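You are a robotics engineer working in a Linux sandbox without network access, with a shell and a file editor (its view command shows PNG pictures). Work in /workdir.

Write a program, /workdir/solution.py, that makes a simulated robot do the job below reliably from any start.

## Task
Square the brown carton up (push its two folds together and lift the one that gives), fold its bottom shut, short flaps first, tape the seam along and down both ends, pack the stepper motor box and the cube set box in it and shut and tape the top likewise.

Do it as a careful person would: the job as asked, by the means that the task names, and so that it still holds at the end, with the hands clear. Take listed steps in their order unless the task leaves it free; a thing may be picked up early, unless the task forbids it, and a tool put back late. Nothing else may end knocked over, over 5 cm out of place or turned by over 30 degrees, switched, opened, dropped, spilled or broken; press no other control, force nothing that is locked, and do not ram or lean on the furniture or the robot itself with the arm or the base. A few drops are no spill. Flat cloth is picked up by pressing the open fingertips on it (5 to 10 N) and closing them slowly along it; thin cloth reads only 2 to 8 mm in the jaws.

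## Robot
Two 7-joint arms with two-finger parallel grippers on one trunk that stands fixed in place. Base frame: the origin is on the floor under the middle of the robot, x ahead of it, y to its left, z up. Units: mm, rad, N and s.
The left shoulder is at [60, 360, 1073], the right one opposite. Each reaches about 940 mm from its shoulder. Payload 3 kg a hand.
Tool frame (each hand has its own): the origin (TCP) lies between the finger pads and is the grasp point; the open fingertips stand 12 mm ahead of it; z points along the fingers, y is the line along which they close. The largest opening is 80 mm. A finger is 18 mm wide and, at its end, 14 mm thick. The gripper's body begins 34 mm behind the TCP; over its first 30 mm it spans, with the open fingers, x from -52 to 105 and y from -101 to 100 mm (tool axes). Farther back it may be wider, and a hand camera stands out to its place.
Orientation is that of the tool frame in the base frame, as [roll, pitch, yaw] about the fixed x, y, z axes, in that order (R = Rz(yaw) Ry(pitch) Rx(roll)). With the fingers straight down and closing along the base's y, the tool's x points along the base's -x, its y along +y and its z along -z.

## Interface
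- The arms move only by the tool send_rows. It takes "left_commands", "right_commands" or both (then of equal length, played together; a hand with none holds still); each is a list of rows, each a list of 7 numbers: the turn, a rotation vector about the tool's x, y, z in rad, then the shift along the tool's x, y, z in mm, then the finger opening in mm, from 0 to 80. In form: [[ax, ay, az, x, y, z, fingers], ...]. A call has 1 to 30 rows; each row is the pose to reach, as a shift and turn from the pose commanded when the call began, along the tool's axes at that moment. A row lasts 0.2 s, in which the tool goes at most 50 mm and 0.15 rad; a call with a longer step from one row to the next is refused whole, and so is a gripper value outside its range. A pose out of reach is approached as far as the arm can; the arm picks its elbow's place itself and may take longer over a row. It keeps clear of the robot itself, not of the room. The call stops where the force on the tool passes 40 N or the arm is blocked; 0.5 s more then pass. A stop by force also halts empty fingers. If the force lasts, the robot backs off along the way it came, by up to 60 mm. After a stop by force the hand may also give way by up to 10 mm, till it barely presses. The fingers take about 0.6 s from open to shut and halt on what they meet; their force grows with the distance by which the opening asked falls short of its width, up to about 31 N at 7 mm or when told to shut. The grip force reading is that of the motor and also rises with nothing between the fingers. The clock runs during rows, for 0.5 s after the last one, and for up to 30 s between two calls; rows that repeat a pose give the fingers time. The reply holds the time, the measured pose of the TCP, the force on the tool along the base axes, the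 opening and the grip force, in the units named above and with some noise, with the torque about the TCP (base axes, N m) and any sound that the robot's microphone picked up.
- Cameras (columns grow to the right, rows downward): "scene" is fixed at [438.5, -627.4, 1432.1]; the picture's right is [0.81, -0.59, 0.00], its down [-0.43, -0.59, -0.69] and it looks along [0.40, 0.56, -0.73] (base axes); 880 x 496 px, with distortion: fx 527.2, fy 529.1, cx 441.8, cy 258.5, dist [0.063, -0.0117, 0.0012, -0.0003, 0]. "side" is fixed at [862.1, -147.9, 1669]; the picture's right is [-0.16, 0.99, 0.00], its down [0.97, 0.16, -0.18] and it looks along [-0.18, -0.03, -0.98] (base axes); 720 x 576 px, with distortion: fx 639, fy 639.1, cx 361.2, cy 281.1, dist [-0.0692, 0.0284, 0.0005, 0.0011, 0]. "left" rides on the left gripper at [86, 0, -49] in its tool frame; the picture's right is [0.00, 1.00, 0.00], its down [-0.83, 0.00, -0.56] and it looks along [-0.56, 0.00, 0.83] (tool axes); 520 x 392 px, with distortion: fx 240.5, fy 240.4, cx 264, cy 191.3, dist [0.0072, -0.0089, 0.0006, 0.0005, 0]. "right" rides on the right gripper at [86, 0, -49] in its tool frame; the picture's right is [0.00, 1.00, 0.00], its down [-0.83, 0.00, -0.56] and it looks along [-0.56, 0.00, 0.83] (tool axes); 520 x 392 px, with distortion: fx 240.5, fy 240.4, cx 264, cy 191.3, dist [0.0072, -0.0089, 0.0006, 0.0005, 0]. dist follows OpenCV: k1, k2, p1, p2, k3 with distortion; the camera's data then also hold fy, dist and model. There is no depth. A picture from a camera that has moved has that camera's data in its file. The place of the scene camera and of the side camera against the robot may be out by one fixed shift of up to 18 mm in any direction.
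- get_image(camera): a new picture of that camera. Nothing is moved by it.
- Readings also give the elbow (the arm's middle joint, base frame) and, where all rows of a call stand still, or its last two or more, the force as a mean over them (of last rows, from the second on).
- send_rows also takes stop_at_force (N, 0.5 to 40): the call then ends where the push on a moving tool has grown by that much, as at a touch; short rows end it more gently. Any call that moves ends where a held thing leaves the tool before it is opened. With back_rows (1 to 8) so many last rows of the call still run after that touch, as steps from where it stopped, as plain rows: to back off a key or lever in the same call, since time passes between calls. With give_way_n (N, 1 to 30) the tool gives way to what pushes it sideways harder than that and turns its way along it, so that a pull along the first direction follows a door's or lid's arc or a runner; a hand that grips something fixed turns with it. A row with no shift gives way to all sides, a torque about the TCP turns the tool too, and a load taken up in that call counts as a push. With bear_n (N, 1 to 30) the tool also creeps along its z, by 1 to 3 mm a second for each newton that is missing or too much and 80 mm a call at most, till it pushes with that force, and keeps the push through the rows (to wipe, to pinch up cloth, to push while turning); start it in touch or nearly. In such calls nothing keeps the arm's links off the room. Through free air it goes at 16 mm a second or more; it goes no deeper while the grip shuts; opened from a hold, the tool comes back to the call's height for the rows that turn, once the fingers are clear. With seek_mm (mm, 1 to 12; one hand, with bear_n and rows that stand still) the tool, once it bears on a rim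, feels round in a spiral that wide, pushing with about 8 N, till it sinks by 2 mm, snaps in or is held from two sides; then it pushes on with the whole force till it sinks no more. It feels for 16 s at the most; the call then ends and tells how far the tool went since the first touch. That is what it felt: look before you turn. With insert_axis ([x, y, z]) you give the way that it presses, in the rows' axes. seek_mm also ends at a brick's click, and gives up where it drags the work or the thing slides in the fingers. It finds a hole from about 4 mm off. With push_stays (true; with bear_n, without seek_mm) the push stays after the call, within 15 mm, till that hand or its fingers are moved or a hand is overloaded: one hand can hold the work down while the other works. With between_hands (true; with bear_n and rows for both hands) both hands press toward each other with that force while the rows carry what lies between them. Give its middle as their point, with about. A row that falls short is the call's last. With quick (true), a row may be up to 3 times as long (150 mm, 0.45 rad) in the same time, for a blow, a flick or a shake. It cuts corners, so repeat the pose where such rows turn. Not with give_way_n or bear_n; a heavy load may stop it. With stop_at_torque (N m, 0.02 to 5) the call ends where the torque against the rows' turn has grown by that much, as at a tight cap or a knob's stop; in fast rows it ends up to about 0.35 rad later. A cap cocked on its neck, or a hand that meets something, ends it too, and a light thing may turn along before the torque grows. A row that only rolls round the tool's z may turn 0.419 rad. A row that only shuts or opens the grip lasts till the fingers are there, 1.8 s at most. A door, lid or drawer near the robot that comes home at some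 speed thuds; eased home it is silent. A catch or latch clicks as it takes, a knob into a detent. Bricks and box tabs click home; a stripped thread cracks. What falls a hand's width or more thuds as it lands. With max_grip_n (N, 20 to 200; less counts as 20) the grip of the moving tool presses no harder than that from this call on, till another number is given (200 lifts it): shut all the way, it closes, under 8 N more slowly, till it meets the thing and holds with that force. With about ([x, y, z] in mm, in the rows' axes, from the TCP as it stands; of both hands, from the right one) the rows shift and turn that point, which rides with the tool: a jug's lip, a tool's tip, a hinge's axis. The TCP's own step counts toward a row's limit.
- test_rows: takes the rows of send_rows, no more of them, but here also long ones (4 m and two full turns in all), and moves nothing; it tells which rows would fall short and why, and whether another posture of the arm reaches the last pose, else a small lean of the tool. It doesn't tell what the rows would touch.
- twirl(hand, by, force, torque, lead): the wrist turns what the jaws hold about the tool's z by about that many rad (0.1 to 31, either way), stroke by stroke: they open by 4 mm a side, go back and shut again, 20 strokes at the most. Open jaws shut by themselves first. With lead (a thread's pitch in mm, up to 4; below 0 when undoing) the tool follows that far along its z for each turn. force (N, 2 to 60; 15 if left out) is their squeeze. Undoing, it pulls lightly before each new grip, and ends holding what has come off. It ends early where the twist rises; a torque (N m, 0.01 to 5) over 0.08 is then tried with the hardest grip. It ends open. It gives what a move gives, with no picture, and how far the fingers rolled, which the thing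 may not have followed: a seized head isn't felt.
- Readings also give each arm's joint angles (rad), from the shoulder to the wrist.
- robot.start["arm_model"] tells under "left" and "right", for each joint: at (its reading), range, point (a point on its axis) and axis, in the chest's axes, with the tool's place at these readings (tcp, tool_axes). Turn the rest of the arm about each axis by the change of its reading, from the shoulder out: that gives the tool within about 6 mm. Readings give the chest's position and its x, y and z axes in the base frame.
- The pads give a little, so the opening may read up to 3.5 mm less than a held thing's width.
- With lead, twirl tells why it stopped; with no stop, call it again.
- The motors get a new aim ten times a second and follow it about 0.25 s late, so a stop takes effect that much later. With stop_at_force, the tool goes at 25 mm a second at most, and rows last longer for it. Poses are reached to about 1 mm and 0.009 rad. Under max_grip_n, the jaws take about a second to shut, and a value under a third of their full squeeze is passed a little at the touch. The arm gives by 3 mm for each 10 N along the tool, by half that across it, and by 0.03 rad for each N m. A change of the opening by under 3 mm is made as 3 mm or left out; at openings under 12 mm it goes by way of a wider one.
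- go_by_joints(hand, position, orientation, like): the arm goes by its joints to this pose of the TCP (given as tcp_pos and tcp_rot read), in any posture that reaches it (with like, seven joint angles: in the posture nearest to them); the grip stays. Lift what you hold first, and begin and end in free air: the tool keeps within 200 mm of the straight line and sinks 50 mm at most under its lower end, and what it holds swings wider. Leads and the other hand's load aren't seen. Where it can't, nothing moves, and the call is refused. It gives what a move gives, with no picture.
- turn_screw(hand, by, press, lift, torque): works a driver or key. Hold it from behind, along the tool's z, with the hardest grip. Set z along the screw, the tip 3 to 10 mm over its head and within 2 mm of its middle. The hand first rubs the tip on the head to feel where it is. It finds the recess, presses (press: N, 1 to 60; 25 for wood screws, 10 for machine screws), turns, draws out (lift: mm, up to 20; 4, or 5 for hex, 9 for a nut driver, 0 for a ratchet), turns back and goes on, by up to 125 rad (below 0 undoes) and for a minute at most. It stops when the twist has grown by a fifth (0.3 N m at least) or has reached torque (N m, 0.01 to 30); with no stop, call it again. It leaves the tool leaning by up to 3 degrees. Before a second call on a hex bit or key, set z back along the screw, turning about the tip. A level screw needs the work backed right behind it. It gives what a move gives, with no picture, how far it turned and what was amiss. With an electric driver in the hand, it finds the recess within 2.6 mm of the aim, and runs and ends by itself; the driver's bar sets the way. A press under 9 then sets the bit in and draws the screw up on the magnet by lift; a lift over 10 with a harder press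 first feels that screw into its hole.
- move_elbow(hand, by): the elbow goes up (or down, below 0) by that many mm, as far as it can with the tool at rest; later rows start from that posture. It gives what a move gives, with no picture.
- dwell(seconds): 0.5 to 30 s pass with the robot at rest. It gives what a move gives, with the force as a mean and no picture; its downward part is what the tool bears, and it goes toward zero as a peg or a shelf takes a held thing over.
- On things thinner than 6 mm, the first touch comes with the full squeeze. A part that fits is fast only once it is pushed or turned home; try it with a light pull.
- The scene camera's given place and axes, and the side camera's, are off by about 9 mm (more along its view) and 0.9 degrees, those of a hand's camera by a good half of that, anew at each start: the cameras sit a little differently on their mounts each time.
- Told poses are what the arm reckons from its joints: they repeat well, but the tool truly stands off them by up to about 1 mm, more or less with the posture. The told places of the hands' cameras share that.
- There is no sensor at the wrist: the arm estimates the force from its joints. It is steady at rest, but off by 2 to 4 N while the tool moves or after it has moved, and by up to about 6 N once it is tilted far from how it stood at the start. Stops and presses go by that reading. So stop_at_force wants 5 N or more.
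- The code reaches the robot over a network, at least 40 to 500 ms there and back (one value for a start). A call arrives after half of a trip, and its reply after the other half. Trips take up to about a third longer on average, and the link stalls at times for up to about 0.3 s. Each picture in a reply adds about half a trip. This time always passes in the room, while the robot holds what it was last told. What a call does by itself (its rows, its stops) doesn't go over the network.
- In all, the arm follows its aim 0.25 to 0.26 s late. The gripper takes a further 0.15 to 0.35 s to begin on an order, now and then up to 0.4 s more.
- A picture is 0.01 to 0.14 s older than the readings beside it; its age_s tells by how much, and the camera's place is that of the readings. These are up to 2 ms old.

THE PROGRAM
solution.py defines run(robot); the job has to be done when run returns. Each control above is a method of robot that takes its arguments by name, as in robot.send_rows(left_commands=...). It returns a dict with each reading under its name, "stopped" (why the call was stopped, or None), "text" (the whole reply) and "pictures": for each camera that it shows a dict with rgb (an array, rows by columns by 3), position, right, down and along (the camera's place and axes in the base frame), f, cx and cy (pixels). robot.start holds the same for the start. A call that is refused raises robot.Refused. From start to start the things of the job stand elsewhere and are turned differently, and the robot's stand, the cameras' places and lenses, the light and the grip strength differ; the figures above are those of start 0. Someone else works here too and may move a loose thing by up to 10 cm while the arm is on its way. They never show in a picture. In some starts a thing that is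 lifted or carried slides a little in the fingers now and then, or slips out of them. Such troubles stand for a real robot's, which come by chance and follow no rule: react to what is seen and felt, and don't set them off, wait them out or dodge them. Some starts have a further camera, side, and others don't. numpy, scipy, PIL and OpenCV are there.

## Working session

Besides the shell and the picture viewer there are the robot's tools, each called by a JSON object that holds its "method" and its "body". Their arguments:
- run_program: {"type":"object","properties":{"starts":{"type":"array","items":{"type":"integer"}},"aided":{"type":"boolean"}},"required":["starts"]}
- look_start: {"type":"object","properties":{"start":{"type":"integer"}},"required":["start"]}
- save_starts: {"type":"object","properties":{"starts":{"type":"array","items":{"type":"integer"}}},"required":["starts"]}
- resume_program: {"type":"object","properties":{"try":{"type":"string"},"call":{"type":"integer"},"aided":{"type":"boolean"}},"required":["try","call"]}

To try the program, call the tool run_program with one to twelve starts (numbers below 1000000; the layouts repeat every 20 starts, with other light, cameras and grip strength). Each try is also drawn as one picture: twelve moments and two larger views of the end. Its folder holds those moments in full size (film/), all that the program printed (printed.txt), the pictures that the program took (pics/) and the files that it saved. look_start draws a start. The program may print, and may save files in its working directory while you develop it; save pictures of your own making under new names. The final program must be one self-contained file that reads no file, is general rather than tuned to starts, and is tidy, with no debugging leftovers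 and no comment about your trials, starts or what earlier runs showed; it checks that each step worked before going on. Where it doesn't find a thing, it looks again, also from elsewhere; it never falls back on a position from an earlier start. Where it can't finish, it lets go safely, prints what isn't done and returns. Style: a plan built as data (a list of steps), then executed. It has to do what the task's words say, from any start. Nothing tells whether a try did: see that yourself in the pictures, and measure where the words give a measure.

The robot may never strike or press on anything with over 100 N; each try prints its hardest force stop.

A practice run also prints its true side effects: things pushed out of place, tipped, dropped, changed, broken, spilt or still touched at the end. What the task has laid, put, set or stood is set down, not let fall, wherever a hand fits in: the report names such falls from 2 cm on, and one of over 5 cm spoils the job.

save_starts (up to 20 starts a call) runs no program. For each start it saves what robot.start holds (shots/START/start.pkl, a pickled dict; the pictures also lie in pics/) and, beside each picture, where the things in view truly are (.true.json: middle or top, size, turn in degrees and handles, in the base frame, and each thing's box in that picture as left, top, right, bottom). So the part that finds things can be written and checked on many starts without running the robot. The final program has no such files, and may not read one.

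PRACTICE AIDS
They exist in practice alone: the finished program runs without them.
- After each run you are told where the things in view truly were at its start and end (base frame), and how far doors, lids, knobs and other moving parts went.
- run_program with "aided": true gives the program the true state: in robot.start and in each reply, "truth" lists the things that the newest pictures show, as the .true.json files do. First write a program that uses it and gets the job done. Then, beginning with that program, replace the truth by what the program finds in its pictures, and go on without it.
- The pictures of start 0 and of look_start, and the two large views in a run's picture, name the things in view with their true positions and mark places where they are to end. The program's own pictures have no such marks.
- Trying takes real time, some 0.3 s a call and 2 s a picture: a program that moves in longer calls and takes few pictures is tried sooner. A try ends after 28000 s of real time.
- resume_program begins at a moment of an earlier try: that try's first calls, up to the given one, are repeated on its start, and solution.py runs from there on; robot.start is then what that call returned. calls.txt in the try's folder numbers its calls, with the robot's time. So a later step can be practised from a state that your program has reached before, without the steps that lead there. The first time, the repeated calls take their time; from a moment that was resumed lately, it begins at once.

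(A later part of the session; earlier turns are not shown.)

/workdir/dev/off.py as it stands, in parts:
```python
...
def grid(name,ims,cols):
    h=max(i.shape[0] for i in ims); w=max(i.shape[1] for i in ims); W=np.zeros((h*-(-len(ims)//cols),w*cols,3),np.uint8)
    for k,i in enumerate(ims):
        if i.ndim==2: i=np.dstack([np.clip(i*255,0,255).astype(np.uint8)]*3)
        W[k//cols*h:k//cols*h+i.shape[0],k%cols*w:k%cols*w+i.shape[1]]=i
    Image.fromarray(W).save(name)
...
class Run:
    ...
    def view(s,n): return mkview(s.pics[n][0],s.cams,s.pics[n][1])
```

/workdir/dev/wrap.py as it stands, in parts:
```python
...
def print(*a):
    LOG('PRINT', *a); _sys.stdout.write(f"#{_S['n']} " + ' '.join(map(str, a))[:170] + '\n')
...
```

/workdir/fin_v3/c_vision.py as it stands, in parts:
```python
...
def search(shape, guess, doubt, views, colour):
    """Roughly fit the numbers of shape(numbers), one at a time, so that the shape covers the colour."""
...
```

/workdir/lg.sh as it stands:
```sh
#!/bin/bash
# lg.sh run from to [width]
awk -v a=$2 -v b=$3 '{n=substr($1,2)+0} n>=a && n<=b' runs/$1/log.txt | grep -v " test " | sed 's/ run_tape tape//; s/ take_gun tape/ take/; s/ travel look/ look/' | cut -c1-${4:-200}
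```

View /workdir/tmp/m.png

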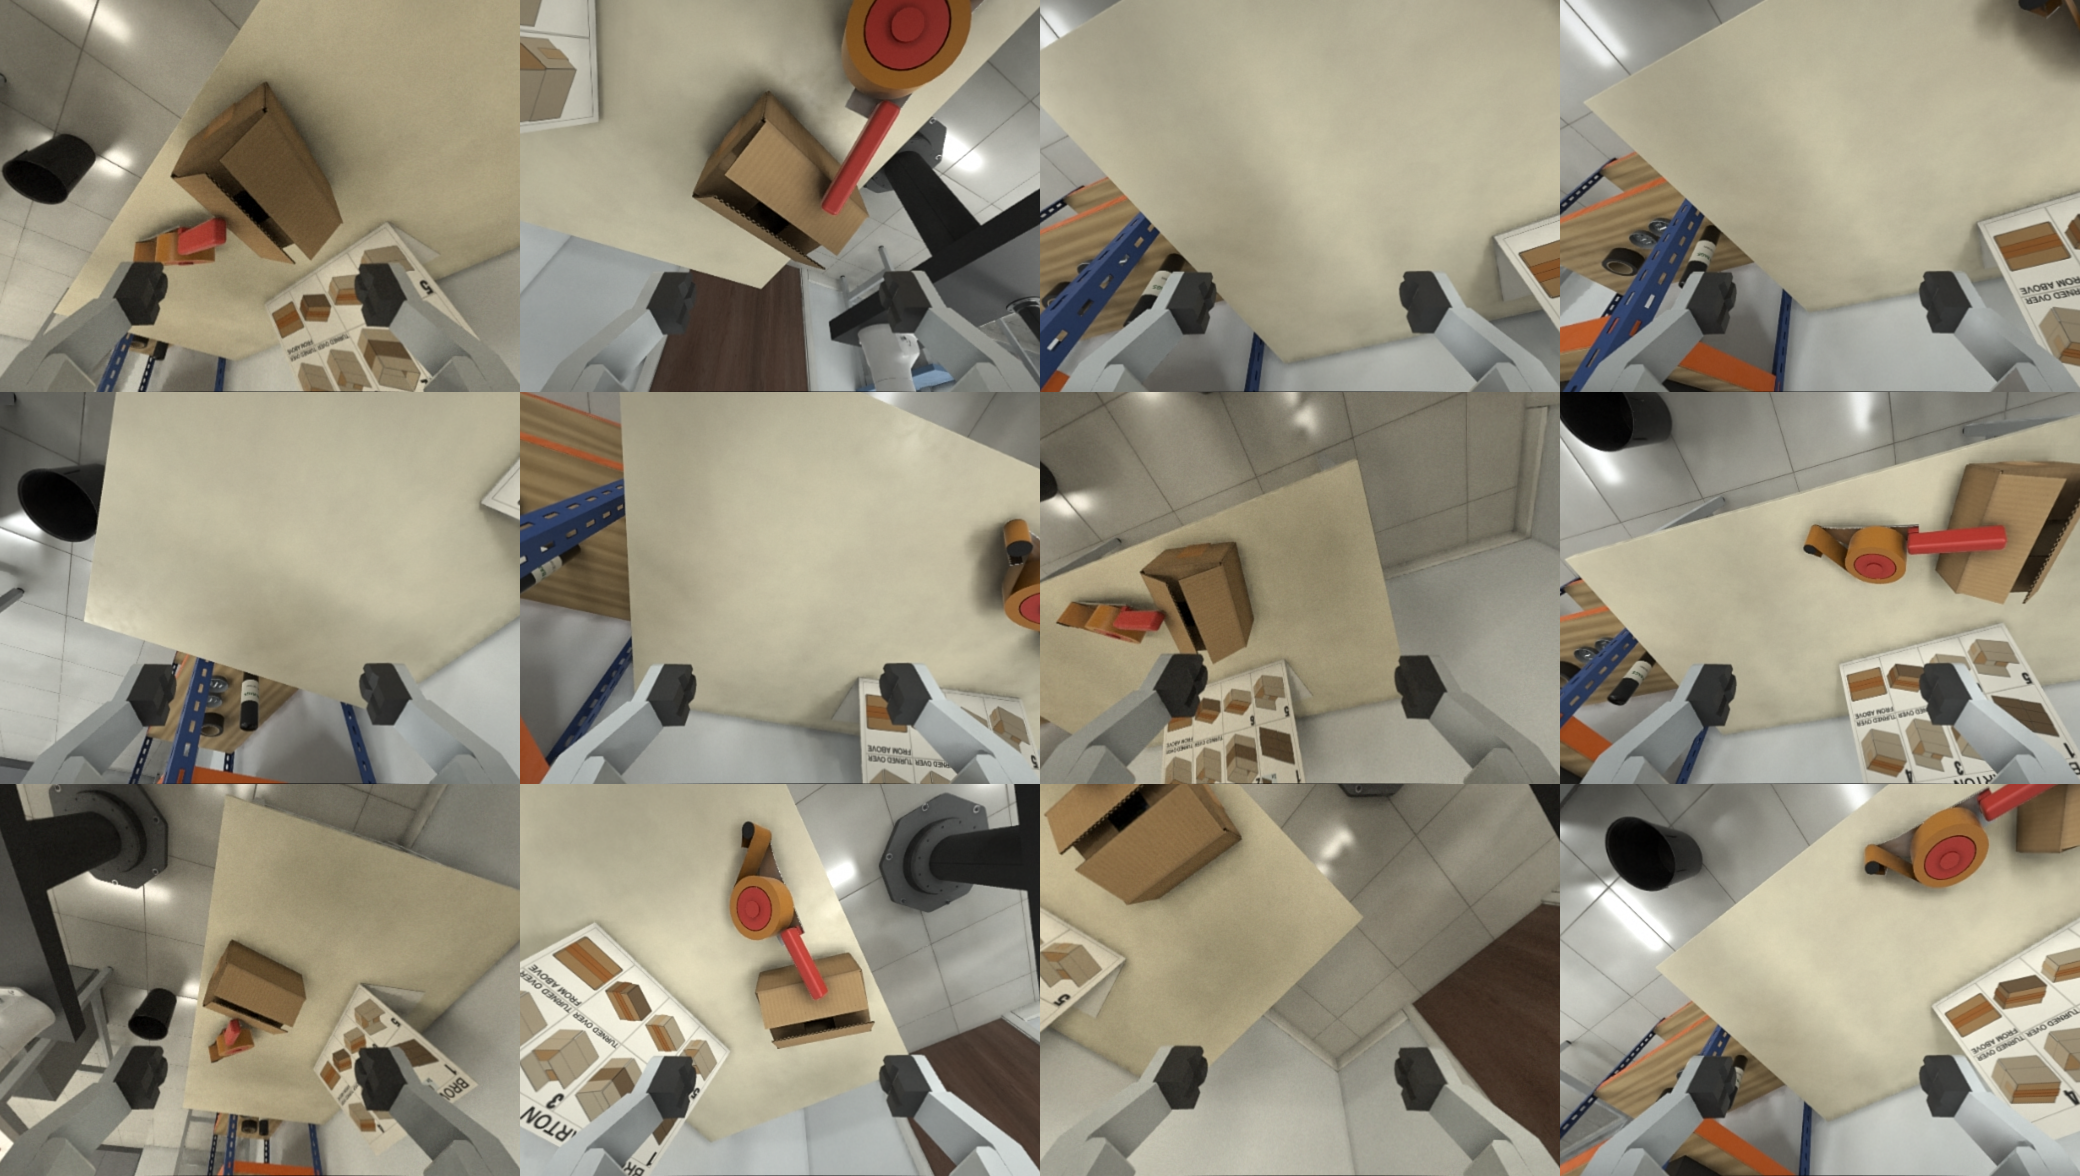

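```bash
cd /workdir && F="sed s/l\[[^r]*r\[/r[/;s/C\[[^G]*G\[/G[/"; for a in "14 203 222" "15 237 256" "18 485 530"; do set -- $a; echo == $1; ./lg.sh 044_start$1 $2 $3 260 | $F | grep -E "pic right|= find_gun|= refit|PRINT|STEP|jaws|release|shift_gun" | cut -c1-150; done
```

```text
== 14
#203 PRINT Trouble (tape the bottom): stopped in row 30 (right hand): the held thing left the tool.
#204 438s  jaws let_go withdraw withdraw r[693,-376,962] e[-0.1,0.1,0.1] F[0,0,-2] o20.1 T[-0.03,-0.38,-0.17] 
#208 STEP 8 ready the gun for the bottom
#212 pic right look see_carton  G[707,-319,769] y-85.0
#215 pic right look see_gun ready_gun  Cfront[715,-5,856] y165.0 t90 S[793,246,765] y180.0 Q[595,247,755] y1.0 G[707,-319,769] y-85.0
#215 = find_gun None 0.4s
#219 pic right look see_gun ready_gun  Cfront[715,-5,856] y165.0 t90 S[793,246,765] y180.0 Q[595,247,755] y1.0 G[707,-319,769] y-85.0
#219 = find_gun None 0.4s
#222 pic right look see_gun ready_gun  G[707,-319,769] y-85.0
#222 = find_gun None 0.3s
== 15
#237 PRINT Trouble (putting the gun down): stopped in row 13 (right hand): the held thing left the tool.
#238 476s  jaws let_go withdraw withdraw r[687,-379,929] e[0,-0.1,-0.1] F[2,1,-0] o19.9 T[0.05,0.14,0.43] 
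#242 STEP 10 leave the gun in its place
#245 pic right look see_gun return_gun  G[727,-348,769] y-75.0
#245 = find_gun T[727.6,-348.9,769.1] y-74.7 z0.0 0.4s
#249 496s  travel grip_gun shift_gun bring_gun retu r[695,-293,879] e[-0,0.1,-0.5] F[-0,-1,2] o60.1 
#250 pic right grip_gun shift_gun bring_gun return_gun  G[727,-348,769] y-75.0
#250 = refit_gun (T[726.4,-349.7,769.1] y-74.8 z0.0 0.87) 0.0s
#251 497s  grip_gun shift_gun bring_gun return_gun r[694,-294,814] e[-0.1,0.7,0.4] F[-1,-0,-0] o60.1 
#252 499s  grip_gun shift_gun bring_gun return_gun r[694,-294,769] e[0.3,-0,-0.2] F[-0,1,0] o60.1 
#253 502s  jaws grip_gun shift_gun bring_gun return r[694,-294,769] e[0.2,-0.1,-0.2] F[-1,1,0] o21.8 
#254 506s  shift_gun bring_gun return_gun r[793,-527,784] e[-0,-0.3,-0.3] F[-2,-0,-6] o21.8 T[-0.2,0.18,-0.04] 
#255 508s  release_gun shift_gun bring_gun return_g r[792,-527,771] e[-0.1,-0.2,1.2] F[0,0,0] o21.8 T[-0.06,-0.35,0.08] 
#256 510s  jaws release_gun shift_gun bring_gun ret r[793,-527,770] e[0.4,-0.4,0.1] F[-0,0,-0] o60.1 
== 18
#485 PRINT Trouble (tape the top): stopped in row 30 (right hand): the held thing left the tool.
#486 996s  jaws let_go withdraw withdraw r[685,-359,957] e[-0.1,-0,-0] F[2,-0,1] o20.1 
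#490 STEP 18 ready the gun for the top
#494 pic right look see_carton  G[714,-300,769] y-78.0
#497 pic right look see_gun ready_gun  Cfront[689,9,787] y-13.0 t90 S[640,-55,772] y166.0 Q[715,-74,762] y166.0 G[714,-300,769] y-78.0
#497 = find_gun T[763.2,-314.8,769.2] y-164.2 z0.0 0.4s
#502 1022s  travel grip_gun shift_gun bring_gun read r[818,-282,878] e[-0.4,-0.4,-0.8] F[-0,0,2] o60.1 
#503 pic right grip_gun shift_gun bring_gun ready_gun  G[714,-300,769] y-78.0
#503 = refit_gun (T[764,-313,769.2] y-164.2 z0.0 0.53) 0.0s
#504 1023s  grip_gun shift_gun bring_gun ready_gun r[820,-280,815] e[0.5,-0.1,0.4] F[0,0,1] o60.1 T[-0.24,0.22,-0.07] 
#505 1026s  grip_gun shift_gun bring_gun ready_gun r[819,-279,769] e[0.3,0.5,0.2] F[0,-0,2] o60.1 
#506 1028s  jaws grip_gun shift_gun bring_gun ready_ r[819,-279,769] e[0.2,0.5,0] F[0,-0,2] o0.0 
#506 PRINT Trouble (ready the gun for the top): the grip on the gun's handle is bad.
#507 1030s  jaws let_go withdraw withdraw r[819,-279,769] e[0.2,0.5,0.1] F[0,-0,2] o20.1 
#511 STEP 18 ready the gun for the top
#515 pic right look see_carton  G[714,-300,769] y-78.0
#518 pic right look see_gun ready_gun  G[714,-300,769] y-78.0
#518 = find_gun T[713.9,-300,769.2] y-77.7 z0.0 0.4s
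#522 1053s  travel grip_gun shift_gun bring_gun read r[684,-243,879] e[-0.4,-0.1,-0.1] F[1,-0,1] o59.7 
#523 pic right grip_gun shift_gun bring_gun ready_gun  G[714,-300,769] y-78.0
#523 = refit_gun (T[713.3,-299.1,769.2] y-77.5 z0.0 0.91) 0.0s
#524 1055s  grip_gun shift_gun bring_gun ready_gun r[683,-242,815] e[0,-0.1,0.5] F[0,0,0] o59.7 
#525 1057s  grip_gun shift_gun bring_gun ready_gun r[683,-242,769] e[-0.4,0.3,0.2] F[0,0,1] o59.7 
#526 1060s  jaws grip_gun shift_gun bring_gun ready_ r[683,-242,770] e[-0.4,0.2,0.3] F[1,-0,0] o22.1 
#527 1064s  shift_gun bring_gun ready_gun r[777,-609,785] e[0.2,-0.6,0.4] F[-0,1,-2] o21.8 T[-0.36,0.24,0.01] 
#528 1066s  release_gun shift_gun bring_gun ready_gu r[777,-609,770] e[0.4,-0.5,-0.1] F[1,-0,0] o21.8 T[-0.39,-0.04,-0.05] 
#529 1069s  jaws release_gun shift_gun bring_gun rea r[776,-608,770] e[-0.1,0.1,0] F[0,0,-0] o60.1 
#530 1070s  release_gun shift_gun bring_gun ready_gu r[776,-608,879] e[-0.8,-0,-0.6] F[1,1,0] o60.1 T[-0.27,0.02,-0.03] 
```

```bash
cd /workdir && F="sed s/l\[[^r]*r\[/r[/;s/C\[[^G]*G\[/G[/"; for a in "15 418 443" "18 212 234"; do set -- $a; echo == $1; ./lg.sh 044_start$1 $2 $3 300 | $F | cut -c1-170; done
```

```text
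== 15
#418 840s  tape l[613,-43,850] e[0.4,-0.1,5.5] F[1,-0,8] o44.9 T[0.14,0.04,0.33] 
#419 843s  travel grip_gun take r[808,-526,879] e[0.2,-0,-0.1] F[-0,0,-2] o59.7 
#420 pic right grip_gun take  G[850,-501,769] y8.0
#420 = refit_gun (T[851.4,-502.1,769.1] y8.4 z0.0 0.86) 0.0s
#421 844s  grip_gun take r[808,-526,815] e[-0.5,0.2,0.5] F[-2,0,-1] o59.7 
#422 847s  grip_gun take r[808,-526,769] e[0,-0.2,-0.1] F[-2,-0,-0] o59.7 
#423 849s  jaws grip_gun take r[808,-526,769] e[-0.4,-0.2,0.3] F[-2,-0,-1] o21.8 T[-0.02,-0.32,0.08] 
#424 pic right take  inhand[-44.3,17.4,8.3] G[850,-502,769] y9.0
#424 = held_handle T[0,0,0.2] y0.0 z-11.1 0.0s
#425 856s  take r[682,-336,954] e[-0.1,0.2,-0.2] F[-0,-1,-4] o21.8 T[0.17,0.08,0.21] 
#426 858s  take r[691,-262,966] e[-0,0.2,0.9] F[1,3,-4] o21.8 T[-0.09,0.11,0.32] 
#427 pic right check_hold  inhand[-60.1,15.4,44.8] G[715,-234,899] y85.0 t94
#427 = held_handle T[0,0,19.4] y0.0 z-4.0 0.0s
#428 861s  r[838,-127,972] e[-0.1,-0.8,-0] F[1,2,-4] o21.8 
#429 pic right check_hold press  inhand[-62.5,16.3,39.5] G[864,-97,907] y78.0 t96
#429 = held_handle T[0,0,20.4] y0.0 z-0.2 0.0s
#430 863s  go press r[829,-125,970] e[-0.2,-0.2,-0.4] F[1,5,-3] o21.8 
#430 = go [126.2,-50,0] off [0.4,-0.5] grip 25.0
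#431 864s  go press r[819,-122,970] e[0.2,0.1,0.2] F[2,3,-3] o21.8 
#431 = go [115.2,-50,0] off [0.7,0.1] grip 25.4
#432 865s  go press r[815,-121,970] e[0,-0.2,-0.5] F[2,3,-3] o21.8 
#432 = go [111.2,-50,0] off [1,-0.6] grip 25.1
#433 866s  go press r[812,-120,970] e[0.6,-0.5,-0.4] F[3,3,-4] o21.8 T[0,-0.54,-0.1] 
#433 = go [107.2,-50,0] off [3.2,-0.8] grip 24.7
#434 868s  go press r[808,-119,970] e[0.9,-0.4,0.3] F[3,3,-4] o21.8 T[0.06,-0.63,-0.1] 
#434 = go [103.2,-50,0] off [3.7,-0.1] grip 24.9
#435 869s  go press r[804,-118,970] e[0.8,-0.1,0.1] F[4,2,-4] o22.2 T[-0.01,-0.76,-0.05] 
#435 = go [99.2,-50,0] off [4,-0.4] grip 25.0
#436 870s  go press r[801,-118,971] e[0.9,-0.8,0.6] F[4,2,-5] o22.6 T[0,-0.77,-0.08] 
#436 = go [95.2,-50,0] off [4.5,0.1] grip 24.9
#437 872s  go press r[801,-117,994] e[0.8,-0.3,-0] F[2,1,-7] o22.6 T[0.26,-0.68,-0.1] 
#437 = go [95.2,-26,0] off [3.8,-0.4] grip 24.9
#437 PRINT Trouble (tape the top): the roller does not bear on the carton.
#438 874s  travel rest take_gun_away withdraw withd l[612,-43,912] e[0.3,-0.2,-0.3] F[0,-2,-1] o46.0 T[0.17,0.04,0.26] 
#439 877s  travel rest take_gun_away withdraw withd l[500,360,1080] e[-0.2,0.1,-0.1] F[-1,0,-1] o80.0 
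#440 882s  take_gun_away withdraw withdraw r[686,-282,1090] e[-0,0.2,0.3] F[2,4,-4] o21.8 T[0.24,0.06,0.26] 
#441 pic right check_hold put_gun_back take_gun_away wi  inhand[-67.9,17.5,28.3] G[710,-258,1023] y77.0 t92
#441 = held_handle T[0,0,16.5] y0.0 z13.6 0.0s
#442 887s  put_gun_back take_gun_away withdraw with r[669,-444,828] e[6.3,57.9,-12.1] F[-2,1,0] o0.0 STOP stopped in row 23 (right hand): the held thing left the tool; th
#442 PRINT Trouble (taking the gun away): stopped in row 23 (right hand): the held thing left the tool.
#443 889s  jaws let_go withdraw withdraw r[669,-444,828] e[0.1,0.2,0] F[-2,1,0] o19.9 
== 18
#212 422s  go press r[832,-116,1040] e[0.5,-0.3,0] F[5,0,-3] o22.1 T[-0.31,-0.46,0.12] 
#212 = go [111.2,-50,0] off [2.5,-0.3] grip 26.4
#213 423s  go press r[828,-116,1040] e[0.8,-0.9,0.2] F[7,-0,-3] o22.1 T[-0.19,-0.63,0.16] 
#213 = go [107.2,-50,0] off [4.7,-0.4] grip 25.8
#214 424s  go press r[826,-115,1040] e[1,-0.7,0.4] F[7,-1,-3] o22.1 T[-0.24,-0.62,0.03] 
#214 = go [104.8,-50,0] off [5.2,-0.3] grip 26.4
#215 426s  go press r[825,-115,1040] e[1.2,-0.6,0.5] F[7,-0,-3] o22.4 T[-0.2,-0.67,0.2] 
#215 = go [103,-50,0] off [5.6,-0.2] grip 25.7
#216 427s  go press r[823,-115,1040] e[1,-1.1,0.4] F[6,-1,-3] o22.4 T[-0.14,-0.83,0.12] 
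#216 = go [101.7,-50,0] off [5.4,-0.3] grip 25.9
#217 428s  go press r[822,-114,1040] e[1.5,-0.5,-0.2] F[7,-2,-3] o22.4 T[-0.26,-0.81,0.05] 
#217 = go [100.1,-50,0] off [5.7,-0.9] grip 26.0
#218 430s  go press r[821,-113,1040] e[1.3,-0.5,0.1] F[7,-1,-3] o22.4 T[-0.16,-0.71,0.14] 
#218 = go [98.9,-50,0] off [5.6,-0.6] grip 26.8
#219 431s  go press r[819,-113,1041] e[1.1,-0.8,0.8] F[7,-1,-4] o22.8 T[-0.15,-0.8,0.07] 
#219 = go [97.6,-50,0] off [5.4,0.1] grip 25.5
#220 433s  go press r[820,-113,1064] e[1.7,-0.7,-0.1] F[5,-1,-4] o22.8 T[-0.2,-0.68,-0.03] heard: rip 
#220 = go [97.6,-26,0] off [5.3,-0.7] grip 25.3
#221 435s  go press r[819,-113,1086] e[0.8,-0.9,-0.7] F[6,-0,-3] o22.8 T[-0.31,-0.73,-0.06] heard: rip 
#221 = go [97.6,-3,0] off [4.8,-1.3] grip 26.5
#222 438s  go r[817,-112,1112] e[-0.2,-0.1,-0.2] F[2,0,-3] o22.1 
#222 = go [96.7,22,0] off [-0.9,-0] grip 26.5
#223 pic right check_hold press  inhand[-45.3,18.1,10.7] G[834,-118,1065] y-148.0 t90
#223 = held_handle T[0,0,0.6] y0.0 z-14.7 0.0s
#224 440s  go press r[800,-108,1116] e[0,0.2,-0.5] F[2,1,-2] o21.8 T[-0.25,0,0.09] 
#224 = go [95.2,24.6,5] off [-0,-0.5] grip 26.1
#225 442s  go press r[800,-107,1105] e[-0.4,0.7,-0.2] F[2,0,0] o21.8 T[-0.17,0.1,0.2] 
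#225 = go [95.2,13.6,5] off [-0.5,-0.2] grip 26.4
#226 443s  go press r[800,-107,1105] e[-0.1,0.4,2.9] F[2,0,7] o21.8 T[-0.25,0.16,0.17] heard: rip 
#226 = go [95.2,10.1,5] off [0.1,2.9] grip 25.5
#227 444s  go press r[805,-110,1103] e[0.5,-1,0.6] F[3,0,3] o22.1 T[-0.32,-0.4,-0.2] 
#227 = go [100.2,10.1,5] off [3.9,0.3] grip 25.8
#228 446s  go press r[806,-111,1099] e[1.3,-1.6,-0.4] F[5,-0,1] o22.1 T[-0.39,-0.69,0.07] 
#228 = go [100.2,7.3,5] off [6.1,-0.7] grip 26.2
#229 447s  go press r[806,-111,1097] e[1.4,-2,2] F[6,-0,5] o22.1 T[-0.47,-0.83,0.09] 
#229 = go [100.2,3.3,5] off [7.5,1.6] grip 25.8
#230 448s  go press r[806,-111,1093] e[1.8,-1.7,-1.1] F[5,-1,0] o22.4 T[-0.41,-0.8,-0.05] heard: rip 
#230 = go [100.2,2,5] off [7.1,-1.4] grip 25.8
#231 449s  go press r[806,-111,1088] e[1.7,-2.1,-1.8] F[6,-0,-1] o22.4 T[-0.51,-0.69,-0.06] 
#231 = go [100.2,-2,5] off [7.1,-2.1] grip 25.9
#232 450s  go press r[806,-111,1084] e[1.5,-1.6,-1.9] F[6,-1,-2] o22.4 T[-0.3,-0.58,-0.03] 
#232 = go [100.2,-6,5] off [6.8,-2.2] grip 26.1
#232 PRINT Trouble (tape the bottom): the roller does not bear on the carton.
#233 452s  travel rest take_gun_away withdraw withd l[623,-58,980] e[0.3,0.4,-0.3] F[0,2,1] o45.5 T[-0.22,0.07,-0.24] 
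#234 455s  travel rest take_gun_away withdraw withd l[500,360,1081] e[-0.2,-0.4,0.7] F[1,3,-1] o79.5 T[-0.28,0,-0.14] 
```

```bash
cd /workdir && cat > tmp/g2.py <<'E'
import glob,re,numpy as np
for d in sorted(glob.glob('runs/04[4]_*')):
    L=open(d+'/log.txt').read().split('\n'); out=[]
    for i,l in enumerate(L):
        m=re.match(r'#(\d+) pic right (\S+).*inhand\[([^\]]*)\]',l)
        if m:
            v=np.array(eval(m[3])); h=re.search(r'T\[0,0,([-\d.]+)\] y\S+ z([-\d.]+)',L[i+1])
            out.append(f"{'|' if m[2]=='take' else ''}{m[1]}:({v[0]:.0f},{v[2]:.0f};{h[1] if h else '?'},{h[2] if h else '?'})")
    print(d[9:],' '.join(out))
E
python tmp/g2.py
```

```text
start1 184:(-45,9;?,?) 187:(-44,9;?,?) 189:(-45,9;?,?) 198:(-45,10;?,?) 213:(-46,9;0.2,-12.0) 224:(-46,9;?,?) 227:(-45,11;?,?) 402:(-44,9;?,?) 405:(-45,9;0.4,-10.3) 407:(-45,8;0.2,-10.4) 415:(-45,9;0.2,-10.5) 428:(-46,8;?,?) 441:(-46,8;0.4,-10.1) 444:(-45,9;?,?)
start10 194:(-48,8;0.6,-10.6) 197:(-47,8;0.7,-10.8) 199:(-45,8;1.3,-10.6) 208:(-46,7;0.8,-10.8) 219:(-48,10;1.7,-10.6) 233:(-47,8;0.7,-10.6) 236:(-47,8;1.1,-10.7) 262:(343,-72;?,?) 277:(372,-134;?,?) 411:(-46,8;0.9,-10.4) 414:(-46,8;0.8,-10.6) 416:(-45,7;1,-10.4) 424:(-45,8;1.1,-10.4) 435:(-48,9;0.7,-10.0) 447:(-45,7;0.9,-10.7) 450:(-46,9;1.6,-10.6)
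start12 
start13 195:(-45,8;?,?) 198:(-44,11;0.1,-13.1) 200:(-45,12;?,?) 209:(-45,11;?,?) 220:(-45,11;0,-13.2) 233:(-44,11;0.1,-13.3) 236:(-45,11;0,-13.4) 431:(-45,8;?,?) 434:(-45,8;0.4,-9.9) 436:(-45,8;0.1,-9.8) 446:(-46,8;0.3,-10.0) 457:(-46,8;0.5,-10.3) 469:(-46,8;0.4,-10.2) 472:(-46,10;?,?)
start14 202:(-45,9;0.2,-10.6) 261:(-44,9;0.1,-10.3) 264:(-43,16;0,-19.5) 266:(-42,17;0,-18.8) 277:(-44,16;0,-19.5) 289:(-43,16;0,-19.6) 303:(-43,16;0,-19.2) 306:(-43,16;0,-20.3) 480:(-45,9;0.1,-10.4)
start15 195:(-44,8;0.2,-10.8) 198:(-43,9;0.3,-10.3) 200:(-43,9;0.1,-10.3) 211:(-44,8;0.2,-10.4) 223:(-44,9;0.6,-10.1) 236:(-44,9;0.2,-9.9) 276:(314,-20;?,?) 291:(356,-86;?,?) 371:(148,186;?,?) 424:(-44,8;0.2,-11.1) 427:(-60,45;19.4,-4.0) 429:(-62,40;20.4,-0.2) 441:(-68,28;16.5,13.6) 476:(143,-168;?,?) 498:(-44,8;0.4,-10.6) 501:(-55,44;23.8,-11.0) 503:(-55,43;23.5,-10.4) 514:(-56,38;22.5,-7.8) 525:(-60,34;23.1,-4.0) 528:(-58,46;20.2,-7.2) 565:(144,-167;?,?) 587:(-45,8;0.5,-10.6) 590:(-44,9;0.6,-10.1) 592:(-44,10;0.2,-9.8) 604:(-44,9;0.5,-10.1) 616:(-45,10;0.9,-10.3) 628:(-45,9;0.6,-9.9) 631:(-46,10;0.6,-10.7)
start16 195:(-46,8;?,?) 198:(-44,14;0,-15.5) 200:(-43,14;?,?) 217:(-44,14;?,?) 228:(-44,13;?,?) 241:(-45,13;0,-15.8) 244:(-46,13;?,?) 439:(-45,8;?,?) 442:(-44,10;0.4,-10.3) 444:(-44,9;0.1,-10.4) 454:(-44,9;0.1,-10.7) 465:(-44,9;0.8,-10.7) 477:(-45,10;0.2,-10.6) 480:(-45,9;?,?)
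start17 203:(-46,7;?,?) 206:(-46,8;0,-10.6) 208:(-45,8;?,?) 217:(-45,7;?,?) 228:(-46,7;0,-11.3) 241:(-46,7;?,?) 244:(-46,7;0,-11.9) 270:(375,-94;?,?) 285:(395,-168;?,?) 418:(-46,7;?,?) 421:(-45,8;?,?) 423:(-46,9;?,?) 432:(-46,8;?,?) 443:(-45,9;?,?) 456:(-45,9;?,?) 459:(-45,9;?,?)
start18 204:(-44,8;?,?) 207:(-44,12;1.5,-14.8) 209:(-43,10;0.6,-14.8) 223:(-45,11;0.6,-14.7) 236:(-45,12;0.7,-14.4) 239:(-44,14;0.2,-16.1) 268:(-45,8;?,?) 271:(-44,14;0.5,-17.5) 273:(-44,14;0.2,-17.3) 284:(-44,13;0.1,-17.5) 295:(-45,14;0.4,-16.9) 307:(-45,13;0.2,-17.4) 310:(-44,16;0,-18.9) 484:(-46,9;?,?) 550:(-45,8;?,?) 553:(-44,14;0.3,-17.4) 555:(-44,14;0.1,-17.0) 572:(-45,14;0,-17.8) 585:(-46,13;?,?) 588:(-45,15;0,-19.0) 632:(-45,9;0.4,-10.8) 635:(-44,14;0.8,-17.1) 637:(-44,14;0.5,-16.8) 648:(-45,14;0.5,-17.2) 659:(-46,14;1,-17.6) 671:(-46,14;1,-17.3)
start19 178:(270,-193;?,?) 200:(-46,9;?,?) 203:(-44,16;?,?) 205:(-45,15;?,?) 219:(-46,15;?,?) 230:(-44,14;?,?) 243:(-47,15;?,?) 246:(-44,18;?,?) 293:(-45,9;?,?) 296:(-44,15;?,?) 298:(-45,16;?,?) 311:(-46,15;?,?) 322:(-45,14;?,?) 337:(-46,15;?,?) 340:(-45,16;?,?) 365:(359,-150;?,?) 380:(361,-205;?,?) 514:(-45,9;?,?) 517:(-45,15;?,?) 519:(-44,16;?,?) 536:(-46,15;?,?) 547:(-44,15;?,?) 559:(-46,16;?,?) 562:(-45,17;?,?)
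start3 185:(-47,8;?,?) 188:(-46,8;0,-11.0) 190:(-45,9;?,?) 199:(-45,9;?,?) 210:(-46,9;0,-10.2) 224:(-46,9;?,?) 227:(-47,8;?,?) 253:(339,-102;?,?) 268:(353,-166;?,?) 400:(-46,8;?,?) 403:(-46,8;?,?) 405:(-45,9;?,?) 414:(-45,8;?,?) 425:(-45,8;?,?) 437:(-46,9;?,?) 440:(-46,8;?,?)
start9 205:(-45,8;?,?) 208:(-44,14;?,?) 210:(-43,15;?,?) 227:(-45,14;?,?) 238:(-46,15;?,?) 251:(-45,14;?,?) 254:(-45,15;?,?) 280:(310,-44;?,?) 295:(329,-105;?,?) 376:(100,177;?,?) 429:(-45,8;?,?) 432:(-43,15;?,?) 434:(-43,14;?,?) 448:(-45,15;?,?) 459:(-45,15;?,?) 472:(-45,14;?,?) 475:(-44,16;?,?)
```

```bash
cd /workdir && cat > tmp/g1.py <<'E'
exec(open('/workdir/dev/off.py').read())
r=Run('044_start15')
ims=[]
for n in (424,427,501,590,592,604):
    v=r.view(n); ims.append(v.rgb)
r=Run('044_start14')
for n in (261,264,277):
    v=r.view(n); ims.append(v.rgb)
grid('tmp/m.png',ims,3)
E
python tmp/g1.py; ./lg.sh 044_start15 499 522 300 | sed 's/l\[[^r]*r\[/r[/;s/C\[[^G]*G\[/G[/' | grep -E "= go|PRINT|heard" | cut -c1-120
```

```text
#504 = go [126.2,-50,0] off [-0.5,-0.4] grip 25.1
#505 = go [115.2,-50,0] off [0.9,-0.3] grip 25.5
#506 = go [111.2,-50,0] off [1.7,-0.2] grip 24.5
#507 = go [107.2,-50,0] off [2.2,-0.6] grip 24.3
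#508 = go [103.2,-50,0] off [3.2,-0.6] grip 25.1
#509 = go [99.3,-50,0] off [4.1,0.1] grip 25.3
#510 = go [96.4,-50,0] off [3.9,-0.5] grip 24.6
#511 = go [96.4,-26,0] off [3.4,-0.8] grip 25.2
#512 = go [96.4,-3,0] off [4,-0.5] grip 25.0
#513 = go [96.7,22,0] off [3.4,0.9] grip 25.3
#515 1005s  go press r[790,-119,1052] e[0.8,-0.4,1.9] F[6,2,1] o21.8 T[0.08,-0.32,0.25] heard: rip 
#515 = go [95.2,24.6,5] off [2.4,1.8] grip 25.1
#516 1006s  go press r[790,-119,1038] e[1.2,-0.4,-0.9] F[5,2,-2] o22.6 T[-0.12,-0.59,0.14] heard: rip 
#516 = go [95.2,13.6,5] off [4.4,-1.3] grip 25.0
#517 = go [95.2,9.6,5] off [3.9,-2.3] grip 24.5
#518 = go [95.2,5.6,5] off [3.9,-2.1] grip 24.9
#519 = go [95.2,1.6,5] off [4,-2.9] grip 25.5
#520 = go [95.2,-2.4,5] off [3.8,-2.3] grip 25.2
#521 = go [95.2,-6.4,5] off [4,-2.2] grip 24.9
#521 PRINT Trouble (tape the top): the roller does not bear on the carton.
#522 1013s  travel rest take_gun_away withdraw withd l[616,-52,912] e[0.3,-0.4,-1.2] F[1,0,-2] o46.0 heard: rip 
```

View /workdir/tmp/m.png

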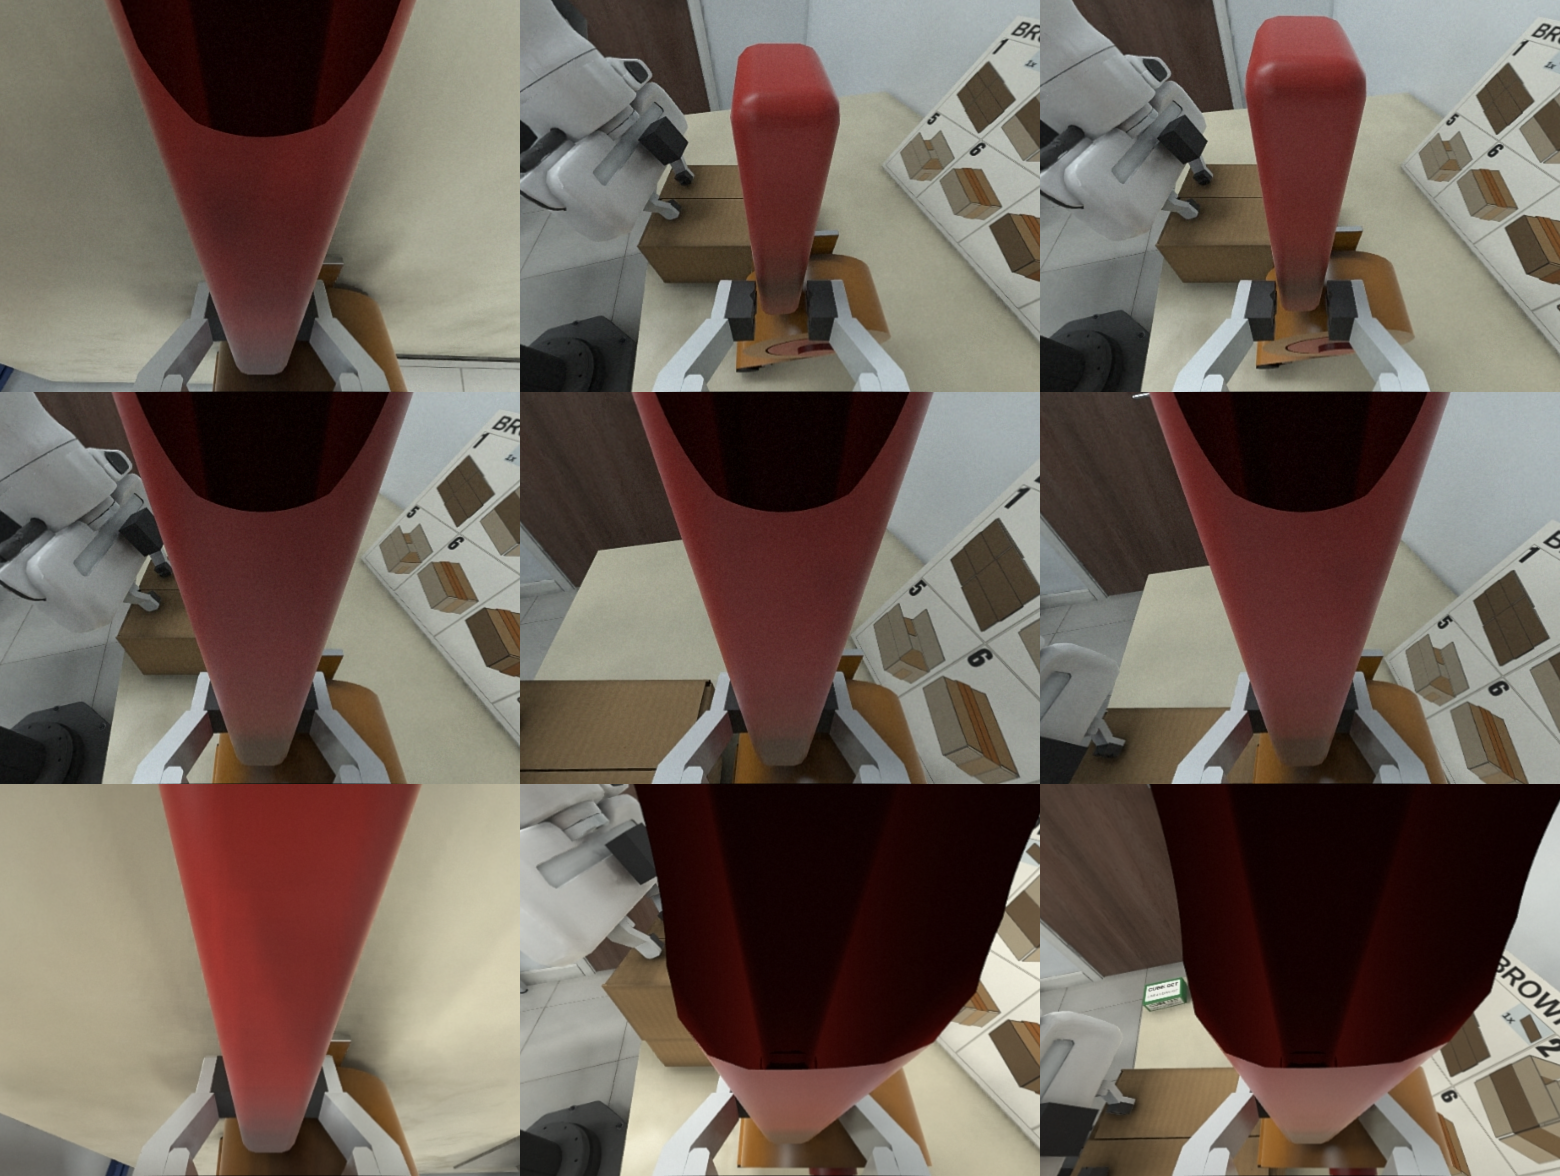

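```bash
cd /workdir && for r in runs/044*; do echo -n "${r:9}: "; grep -E "= go \[(95.2|100.2),[-0-9.]+,5\]|heard" $r/log.txt | awk '/= go \[95.2,24.6/{on=1; printf " ||"} on&&/= go/{printf " %s%s", $4, $6; c++} ' | sed 's/,5\]//g; s/\[95.2,/a/g; s/\[100.2,/b/g' | cut -c1-420; echo; done; grep -n "END - 15\|END - 20" -r fin_v2 fin_v3 | cut -c1-200; ls -d fin*
```

```text
start1:  || a24.6[-1.2,-1] a13.6[-0.4,0.2] a11.2[-0.4,2.3] b11.2[0.8,1] b9.7[3.8,1.1] b8.3[6,0.4] b6.2[6.1,0.1] b3.6[6,2.4] || a24.6[-0.5,-0.3] a13.6[0.1,-0.4] a9.6[-0.1,2.8] b9.6[3.6,0.1] b6.1[6,0.8] b3.5[6.1,3.1]

start10:  || a24.6[-0.5,-0.7] a13.6[-0,1.3] a12.2[0.1,2.6] b12.2[-2,2.5] || a24.6[-0.4,-0.2] a13.6[-0.2,0.6] a10.7[-0.2,3] b10.7[-2.2,2.8]

start12: 
start13:  || a24.6[0.1,-0.6] a13.6[-0.3,-0.1] a10.4[-0.3,2.7] b10.4[0.8,2.2] || a24.6[-1,-0.3] a13.6[-1.2,0.3] a10.5[-1.2,3] b10.5[-1.5,2.7]

start14:  || a24.6[-0.2,0] a13.6[-0.9,0.8] a10.6[0.1,2.1] a9.2[0,3.4] b9.2[-3,3.4]

start15:  || a24.6[-0.5,-0.2] a13.6[-0.4,-0] a9.9[-0.4,1.9] a8.6[-0.3,3.2] b8.6[-2.6,3.1] || a24.6[2.4,1.8] a13.6[4.4,-1.3] a9.6[3.9,-2.3] a5.6[3.9,-2.1] a1.6[4,-2.9] a-2.4[3.8,-2.3] a-6.4[4,-2.2] || a24.6[0.5,0.2] a13.6[-0,0.1] a9.7[0.1,3] b9.7[-0.5,2.8] b9[-0.4,3.5]

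start16:  || a24.6[-0.6,-0.7] a13.6[-0.1,0.7] a11.4[-0.1,2.7] b11.4[-2.6,2.7] || a24.6[0.1,0] a13.6[-0.1,-0.2] a9.6[0.3,3.1] b9.6[-1.9,3.1]

start17:  || a24.6[-0.7,-0.3] a13.6[-0.6,1.5] a11.9[-0.6,3.1] b11.9[-3,2.8] || a24.6[-0.4,-0.3] a13.6[-0.8,1.5] a11.9[-0.5,2.8] b11.9[-2.1,2.5]

start18:  || a24.6[-0,-0.5] a13.6[-0.5,-0.2] a10.1[0.1,2.9] b10.1[3.9,0.3] b7.3[6.1,-0.7] b3.3[7.5,1.6] b2[7.1,-1.4] b-2[7.1,-2.1] b-6[6.8,-2.2] || a24.6[0.2,-0.4] a13.6[-0.1,0.2] a10.5[0.1,3] b10.5[-1.8,2.7] || a24.6[-1.2,0.2] a13.6[0.5,0.5] a10.1[0.5,3.6] b10.1[3,2.1] b8.4[6.1,-0.2] b4.4[6.9,2.2] b3[6.4,-0.8] b-1[6.3,-1.8] b-5[6.2,-1.7] || a24.6[-0.9,0.3] a13.6[-1,0.8] a10.4[-0.9,3.7] b10.4[-3.2,3.5]

start19:  || a24.6[-0.7,-0.6] a13.6[0.4,1.1] a11.8[0.3,2.3] b11.8[-2.6,2.2] || a24.6[-1.2,-0.1] a13.6[-0.8,0.9] a11.1[-0.6,3.3] b11.1[-3,2.9] || a24.6[-0.8,-0.7] a13.6[-1.3,1.5] a12.4[-1.2,2] b12.4[-3.6,2]

start3:  || a24.6[-0.4,0.1] a13.6[-0.6,0.8] a10.6[-0.6,3.6] b10.6[-1.5,3.2] || a24.6[0.2,-0.3] a13.6[0,0.9] a11.2[0.2,2.9] b11.2[-2.1,2.6]

start9:  || a24.6[-0.6,-0.1] a13.6[-1.2,1] a11.2[-1,3.6] b11.2[-0.7,2.6] || a24.6[-0.2,-0.7] a13.6[0.4,1.3] a12.1[0.5,2.6] b12.1[-1.5,2.3]

fin_v2/i_tape.py:107:    top = meet((END - 20, TOP, 5), (0, -1))[1] - 4.0
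fin_v2/i_tape.py:108:    roll((END - 20, top, 5), (END - 15, top, 5), (60, top, 10), (10, top, 10), step=5)
fin_v3/j_tape.py:112:    top = TOP - roller.press((0, -1), 3.2, (END - 20, TOP, 5), (END - 15, TOP, 5))
fin
fin_old
fin_v2
fin_v3
```

```bash
cd /workdir && ./lg.sh 044_start12 28 100 250 | grep -E "pic|=|PRINT|take_box|STOP" | sed 's/C\[[^S]*S\[/S[/' | cut -c1-190 | head -40; echo; ./lg.sh 044_start13 305 330 250 | sed 's/C\[[^S]*S\[/S[/' | cut -c1-200; echo;  ./lg.sh 044_start16 316 338 250 | sed 's/C\[[^S]*S\[/S[/' | grep -E "pic|=|PRINT|take_box|STOP"| cut -c1-200
```

```text
#30 pic right look see_box stow_boxes  S[896,-38,765] y-93.0 Q[822,106,755] y92.0
#30 = find_box B[896.9,-35.5] y88.1 (70.0, 50.0, 50.0) 0.2s
#33 pic left look see_box stow_boxes  S[896,-38,765] y-93.0 Q[822,106,755] y92.0
#33 = find_box B[822.6,106.3] y93.3 (80.0, 55.0, 30.0) 0.3s
#39 50s  travel come_to_box take_box shift_box st r[888,-35,845] e[0.5,0.4,0.2] F[0,1,1] o80.0 T[0.02,0.03,0.38] 
#40 pic right come_to_box take_box shift_box stow_boxe  S[896,-38,765] y-93.0 Q[822,106,755] y92.0
#40 = refit_box (B[897.3,-37.9] y88.1 (70.0, 50.0, 50.0) 0.91) 0.0s
#41 51s  take_box shift_box stow_boxes r[889,-37,831] e[0.5,0.5,0.5] F[1,1,1] o80.0 T[0.24,0.3,0.38] 
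#42 54s  take_box shift_box stow_boxes r[889,-37,795] e[1,0.6,19.9] F[-0,1,2] o80.0 T[0.16,0.12,0.32] STOP stopped in row 10 (right hand): the force on the tool changed by as much as was ask
#42 PRINT Trouble (move the boxes out of the way): the fingers met something over the stepper motor box.
#49 pic left look see_carton  S[928,8,765] y-94.0 Q[822,106,755] y92.0 G[807,-503,769] y3.0
#50 pic right look see_carton  S[928,8,765] y-94.0 Q[822,106,755] y92.0
#50 = find_carton C[717,-132.7] y-63.1 w2.1 f[1,0,-1,-1] r90 p0 b739.1 0.4s
#53 pic right look see_box stow_boxes  S[928,8,765] y-94.0 Q[822,106,755] y92.0
#53 = find_box B[927.3,10.1] y87.2 (70.0, 50.0, 50.0) 0.4s
#56 pic left look see_box stow_boxes  S[928,8,765] y-94.0 Q[822,106,755] y92.0
#56 = find_box B[822.6,106.2] y93.3 (80.0, 55.0, 30.0) 0.3s
#62 pic left come_to_box draw_box_nearer stow_boxes  S[928,8,765] y-94.0 Q[822,106,755] y92.0
#62 = refit_box (B[821,105.9] y92.4 (80.0, 55.0, 30.0) 0.92) 0.0s
#68 pic left look see_box draw_box_nearer stow_boxes  S[928,8,765] y-94.0 Q[751,173,755] y92.0
#68 = find_box B[751,173.2] y92.8 (80.0, 55.0, 30.0) 0.3s
#72 105s  travel come_to_box take_box shift_box st l[750,198,830] e[0.1,0.3,0.3] F[-1,-1,-1] o79.8 
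#73 pic left come_to_box take_box shift_box stow_boxe  S[928,8,765] y-94.0 Q[751,173,755] y92.0
#73 = refit_box (B[751.3,172.1] y92.4 (80.0, 55.0, 30.0) 0.94) 0.0s
#74 106s  take_box shift_box stow_boxes l[751,196,815] e[0.4,-0.5,0.2] F[-0,1,-1] o79.8 
#75 109s  take_box shift_box stow_boxes l[751,196,760] e[0.2,-0.4,0.2] F[0,1,-1] o79.8 T[-0.19,0.18,-0.01] 
#76 111s  jaws take_box shift_box stow_boxes l[750,196,760] e[0.1,-0.4,0.1] F[0,1,-1] o54.7 T[-0.22,0.18,0] 
#83 pic left look see_box shift_box stow_boxes  S[928,8,765] y-94.0 Q[597,302,755] y0.0
#83 = find_box B[596.3,302.1] y-0.4 (80.0, 55.0, 30.0) 0.5s
#97 PRINT Trouble (move the boxes out of the way): no hand can take the stepper motor box.

#306 634s  look box_inside pack l[660,-75,968] e[-0.5,0.1,-0.4] F[-0,-1,-0] o80.0 r[500,-360,1080] e[0,-0.4,0] F[-1,1,-1] o80.0 
#307 pic left look box_inside pack  S[595,292,765] y0.0 Q[796,293,755] y180.0
#307 = find_box None 0.0s
#309 641s  look see_box pack l[520,301,962] e[-0.6,-0.1,0.4] F[0,-4,-0] o80.0 r[500,-360,1080] e[0.1,-0.2,0] F[-1,0,-1] o80.0 
#310 pic left look see_box pack  S[595,292,765] y0.0 Q[796,293,755] y180.0
#310 = find_box B[595.2,291.3] y-0.1 (70.0, 50.0, 50.0) 0.4s
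#311 643s  travel rest pack l[500,361,1080] e[0.1,0.6,0.5] F[-1,-0,0] o80.0 r[500,-360,1080] e[0.1,0,0.1] F[-1,1,0] o80.0 
#314 646s  travel come_to_box take_box pack l[591,291,860] e[0.4,-0.1,0.2] F[-0,-1,-0] o80.0 T[-0.08,0.1,0.33] 
#315 pic left come_to_box take_box pack  S[595,292,765] y0.0 Q[796,293,755] y180.0
#315 = refit_box (B[595,291.7] y0.2 (70.0, 50.0, 50.0) 0.90) 0.0s
#316 647s  take_box pack l[590,292,845] e[-0.3,0.2,0.8] F[-1,-2,0] o80.0 
#317 650s  take_box pack l[590,291,802] e[0,-0.2,12.4] F[1,-2,3] o80.0 STOP stopped in row 11 (left hand): the force on the tool changed by as much as was asked; the commanded pose now l
#317 PRINT Trouble (pack the stepper motor box): the fingers met something over the stepper motor box.
#318 652s  travel rest let_go withdraw withdraw l[590,291,932] e[-0.4,-0.3,0.1] F[1,-1,-2] o80.0 r[500,-360,1080] e[0.3,0,0] F[-0,1,-1] o80.0 
#319 654s  travel rest let_go withdraw withdraw l[500,360,1080] e[-0.2,0,-0.2] F[1,0,-1] o80.0 r[500,-360,1080] e[0.2,-0.2,0] F[-0,0,-1] o80.0 
#320 655s go_b ease withdraw withdraw l[500,360,1080] e[-0.3,-0.1,-0.4] F[1,0,-1] o80.0 r[500,-360,1080] e[0.1,-0.2,0] F[-0,1,-1] o80.0 
#321 656s go_b ease withdraw withdraw l[500,360,1080] e[-0.2,-0.1,-0.4] F[1,0,-1] o80.0 r[500,-360,1080] e[0.1,-0.2,0] F[-0,1,-1] o80.0 
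#321 STEP 14 pack the stepper motor box
#323 660s  look see_carton l[595,31,1040] e[-0.2,-0.3,-0.2] F[-1,2,-0] o80.0 T[-0.29,-0.06,0.1] r[742,-178,1040] e[0.3,-0.1,-0.4] F[-0,2,-0] o80.0 
#324 pic left look see_carton  S[633,228,765] y1.0 Q[796,293,755] y180.0
#325 pic right look see_carton  S[633,228,765] y1.0 Q[796,293,755] y180.0
#325 = find_carton C[677.9,-66.3] y-14.5 w91.5 f[-30,-0,-30,2] r0 p0 b740.0 0.5s
#327 666s  look box_inside pack l[660,-75,968] e[0.1,-0.3,0] F[2,-0,-1] o80.0 T[-0.06,0.19,0.32] r[500,-360,1080] e[-0.3,-0.5,0.1] F[1,1,-0] o80.0 
#328 pic left look box_inside pack  S[633,228,765] y1.0 Q[796,293,755] y180.0
#328 = find_box None 0.0s
#330 672s  look see_box pack l[520,301,962] e[-0.2,-0.6,-0.1] F[-0,-2,1] o80.0 r[500,-360,1080] e[0,-0.1,0.1] F[-0,1,-0] o80.0 

#318 pic left look see_box pack  S[595,241,765] y180.0 Q[794,242,755] y-1.0
#318 = find_box B[595.2,239.6] y0.5 (70.0, 50.0, 50.0) 0.3s
#322 647s  travel come_to_box take_box pack l[600,240,859] e[-0.3,0.1,-0.3] F[1,-0,0] o80.0 
#323 pic left come_to_box take_box pack  S[595,241,765] y180.0 Q[794,242,755] y-1.0
#323 = refit_box (B[595.6,241.6] y0.2 (70.0, 50.0, 50.0) 0.94) 0.0s
#324 648s  take_box pack l[600,241,845] e[-0.6,-0.6,0.4] F[2,-0,1] o80.0 
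#325 650s  take_box pack l[601,241,802] e[0.1,-0.3,12.7] F[0,0,-0] o80.0 STOP stopped in row 11 (left hand): the force on the tool changed by as much as was asked; the commanded pose now l
#325 PRINT Trouble (pack the stepper motor box): the fingers met something over the stepper motor box.
#332 pic left look see_carton  S[642,195,765] y-180.0 Q[794,242,755] y-1.0
#333 pic right look see_carton  S[642,195,765] y-180.0 Q[794,242,755] y-1.0
#333 = find_carton C[675.8,-64.8] y-15.6 w92.3 f[-29,-1,-31,2] r0 p0 b740.0 0.5s
#336 pic left look box_inside pack  S[642,195,765] y-180.0 Q[794,242,755] y-1.0
#336 = find_box None 0.0s
```

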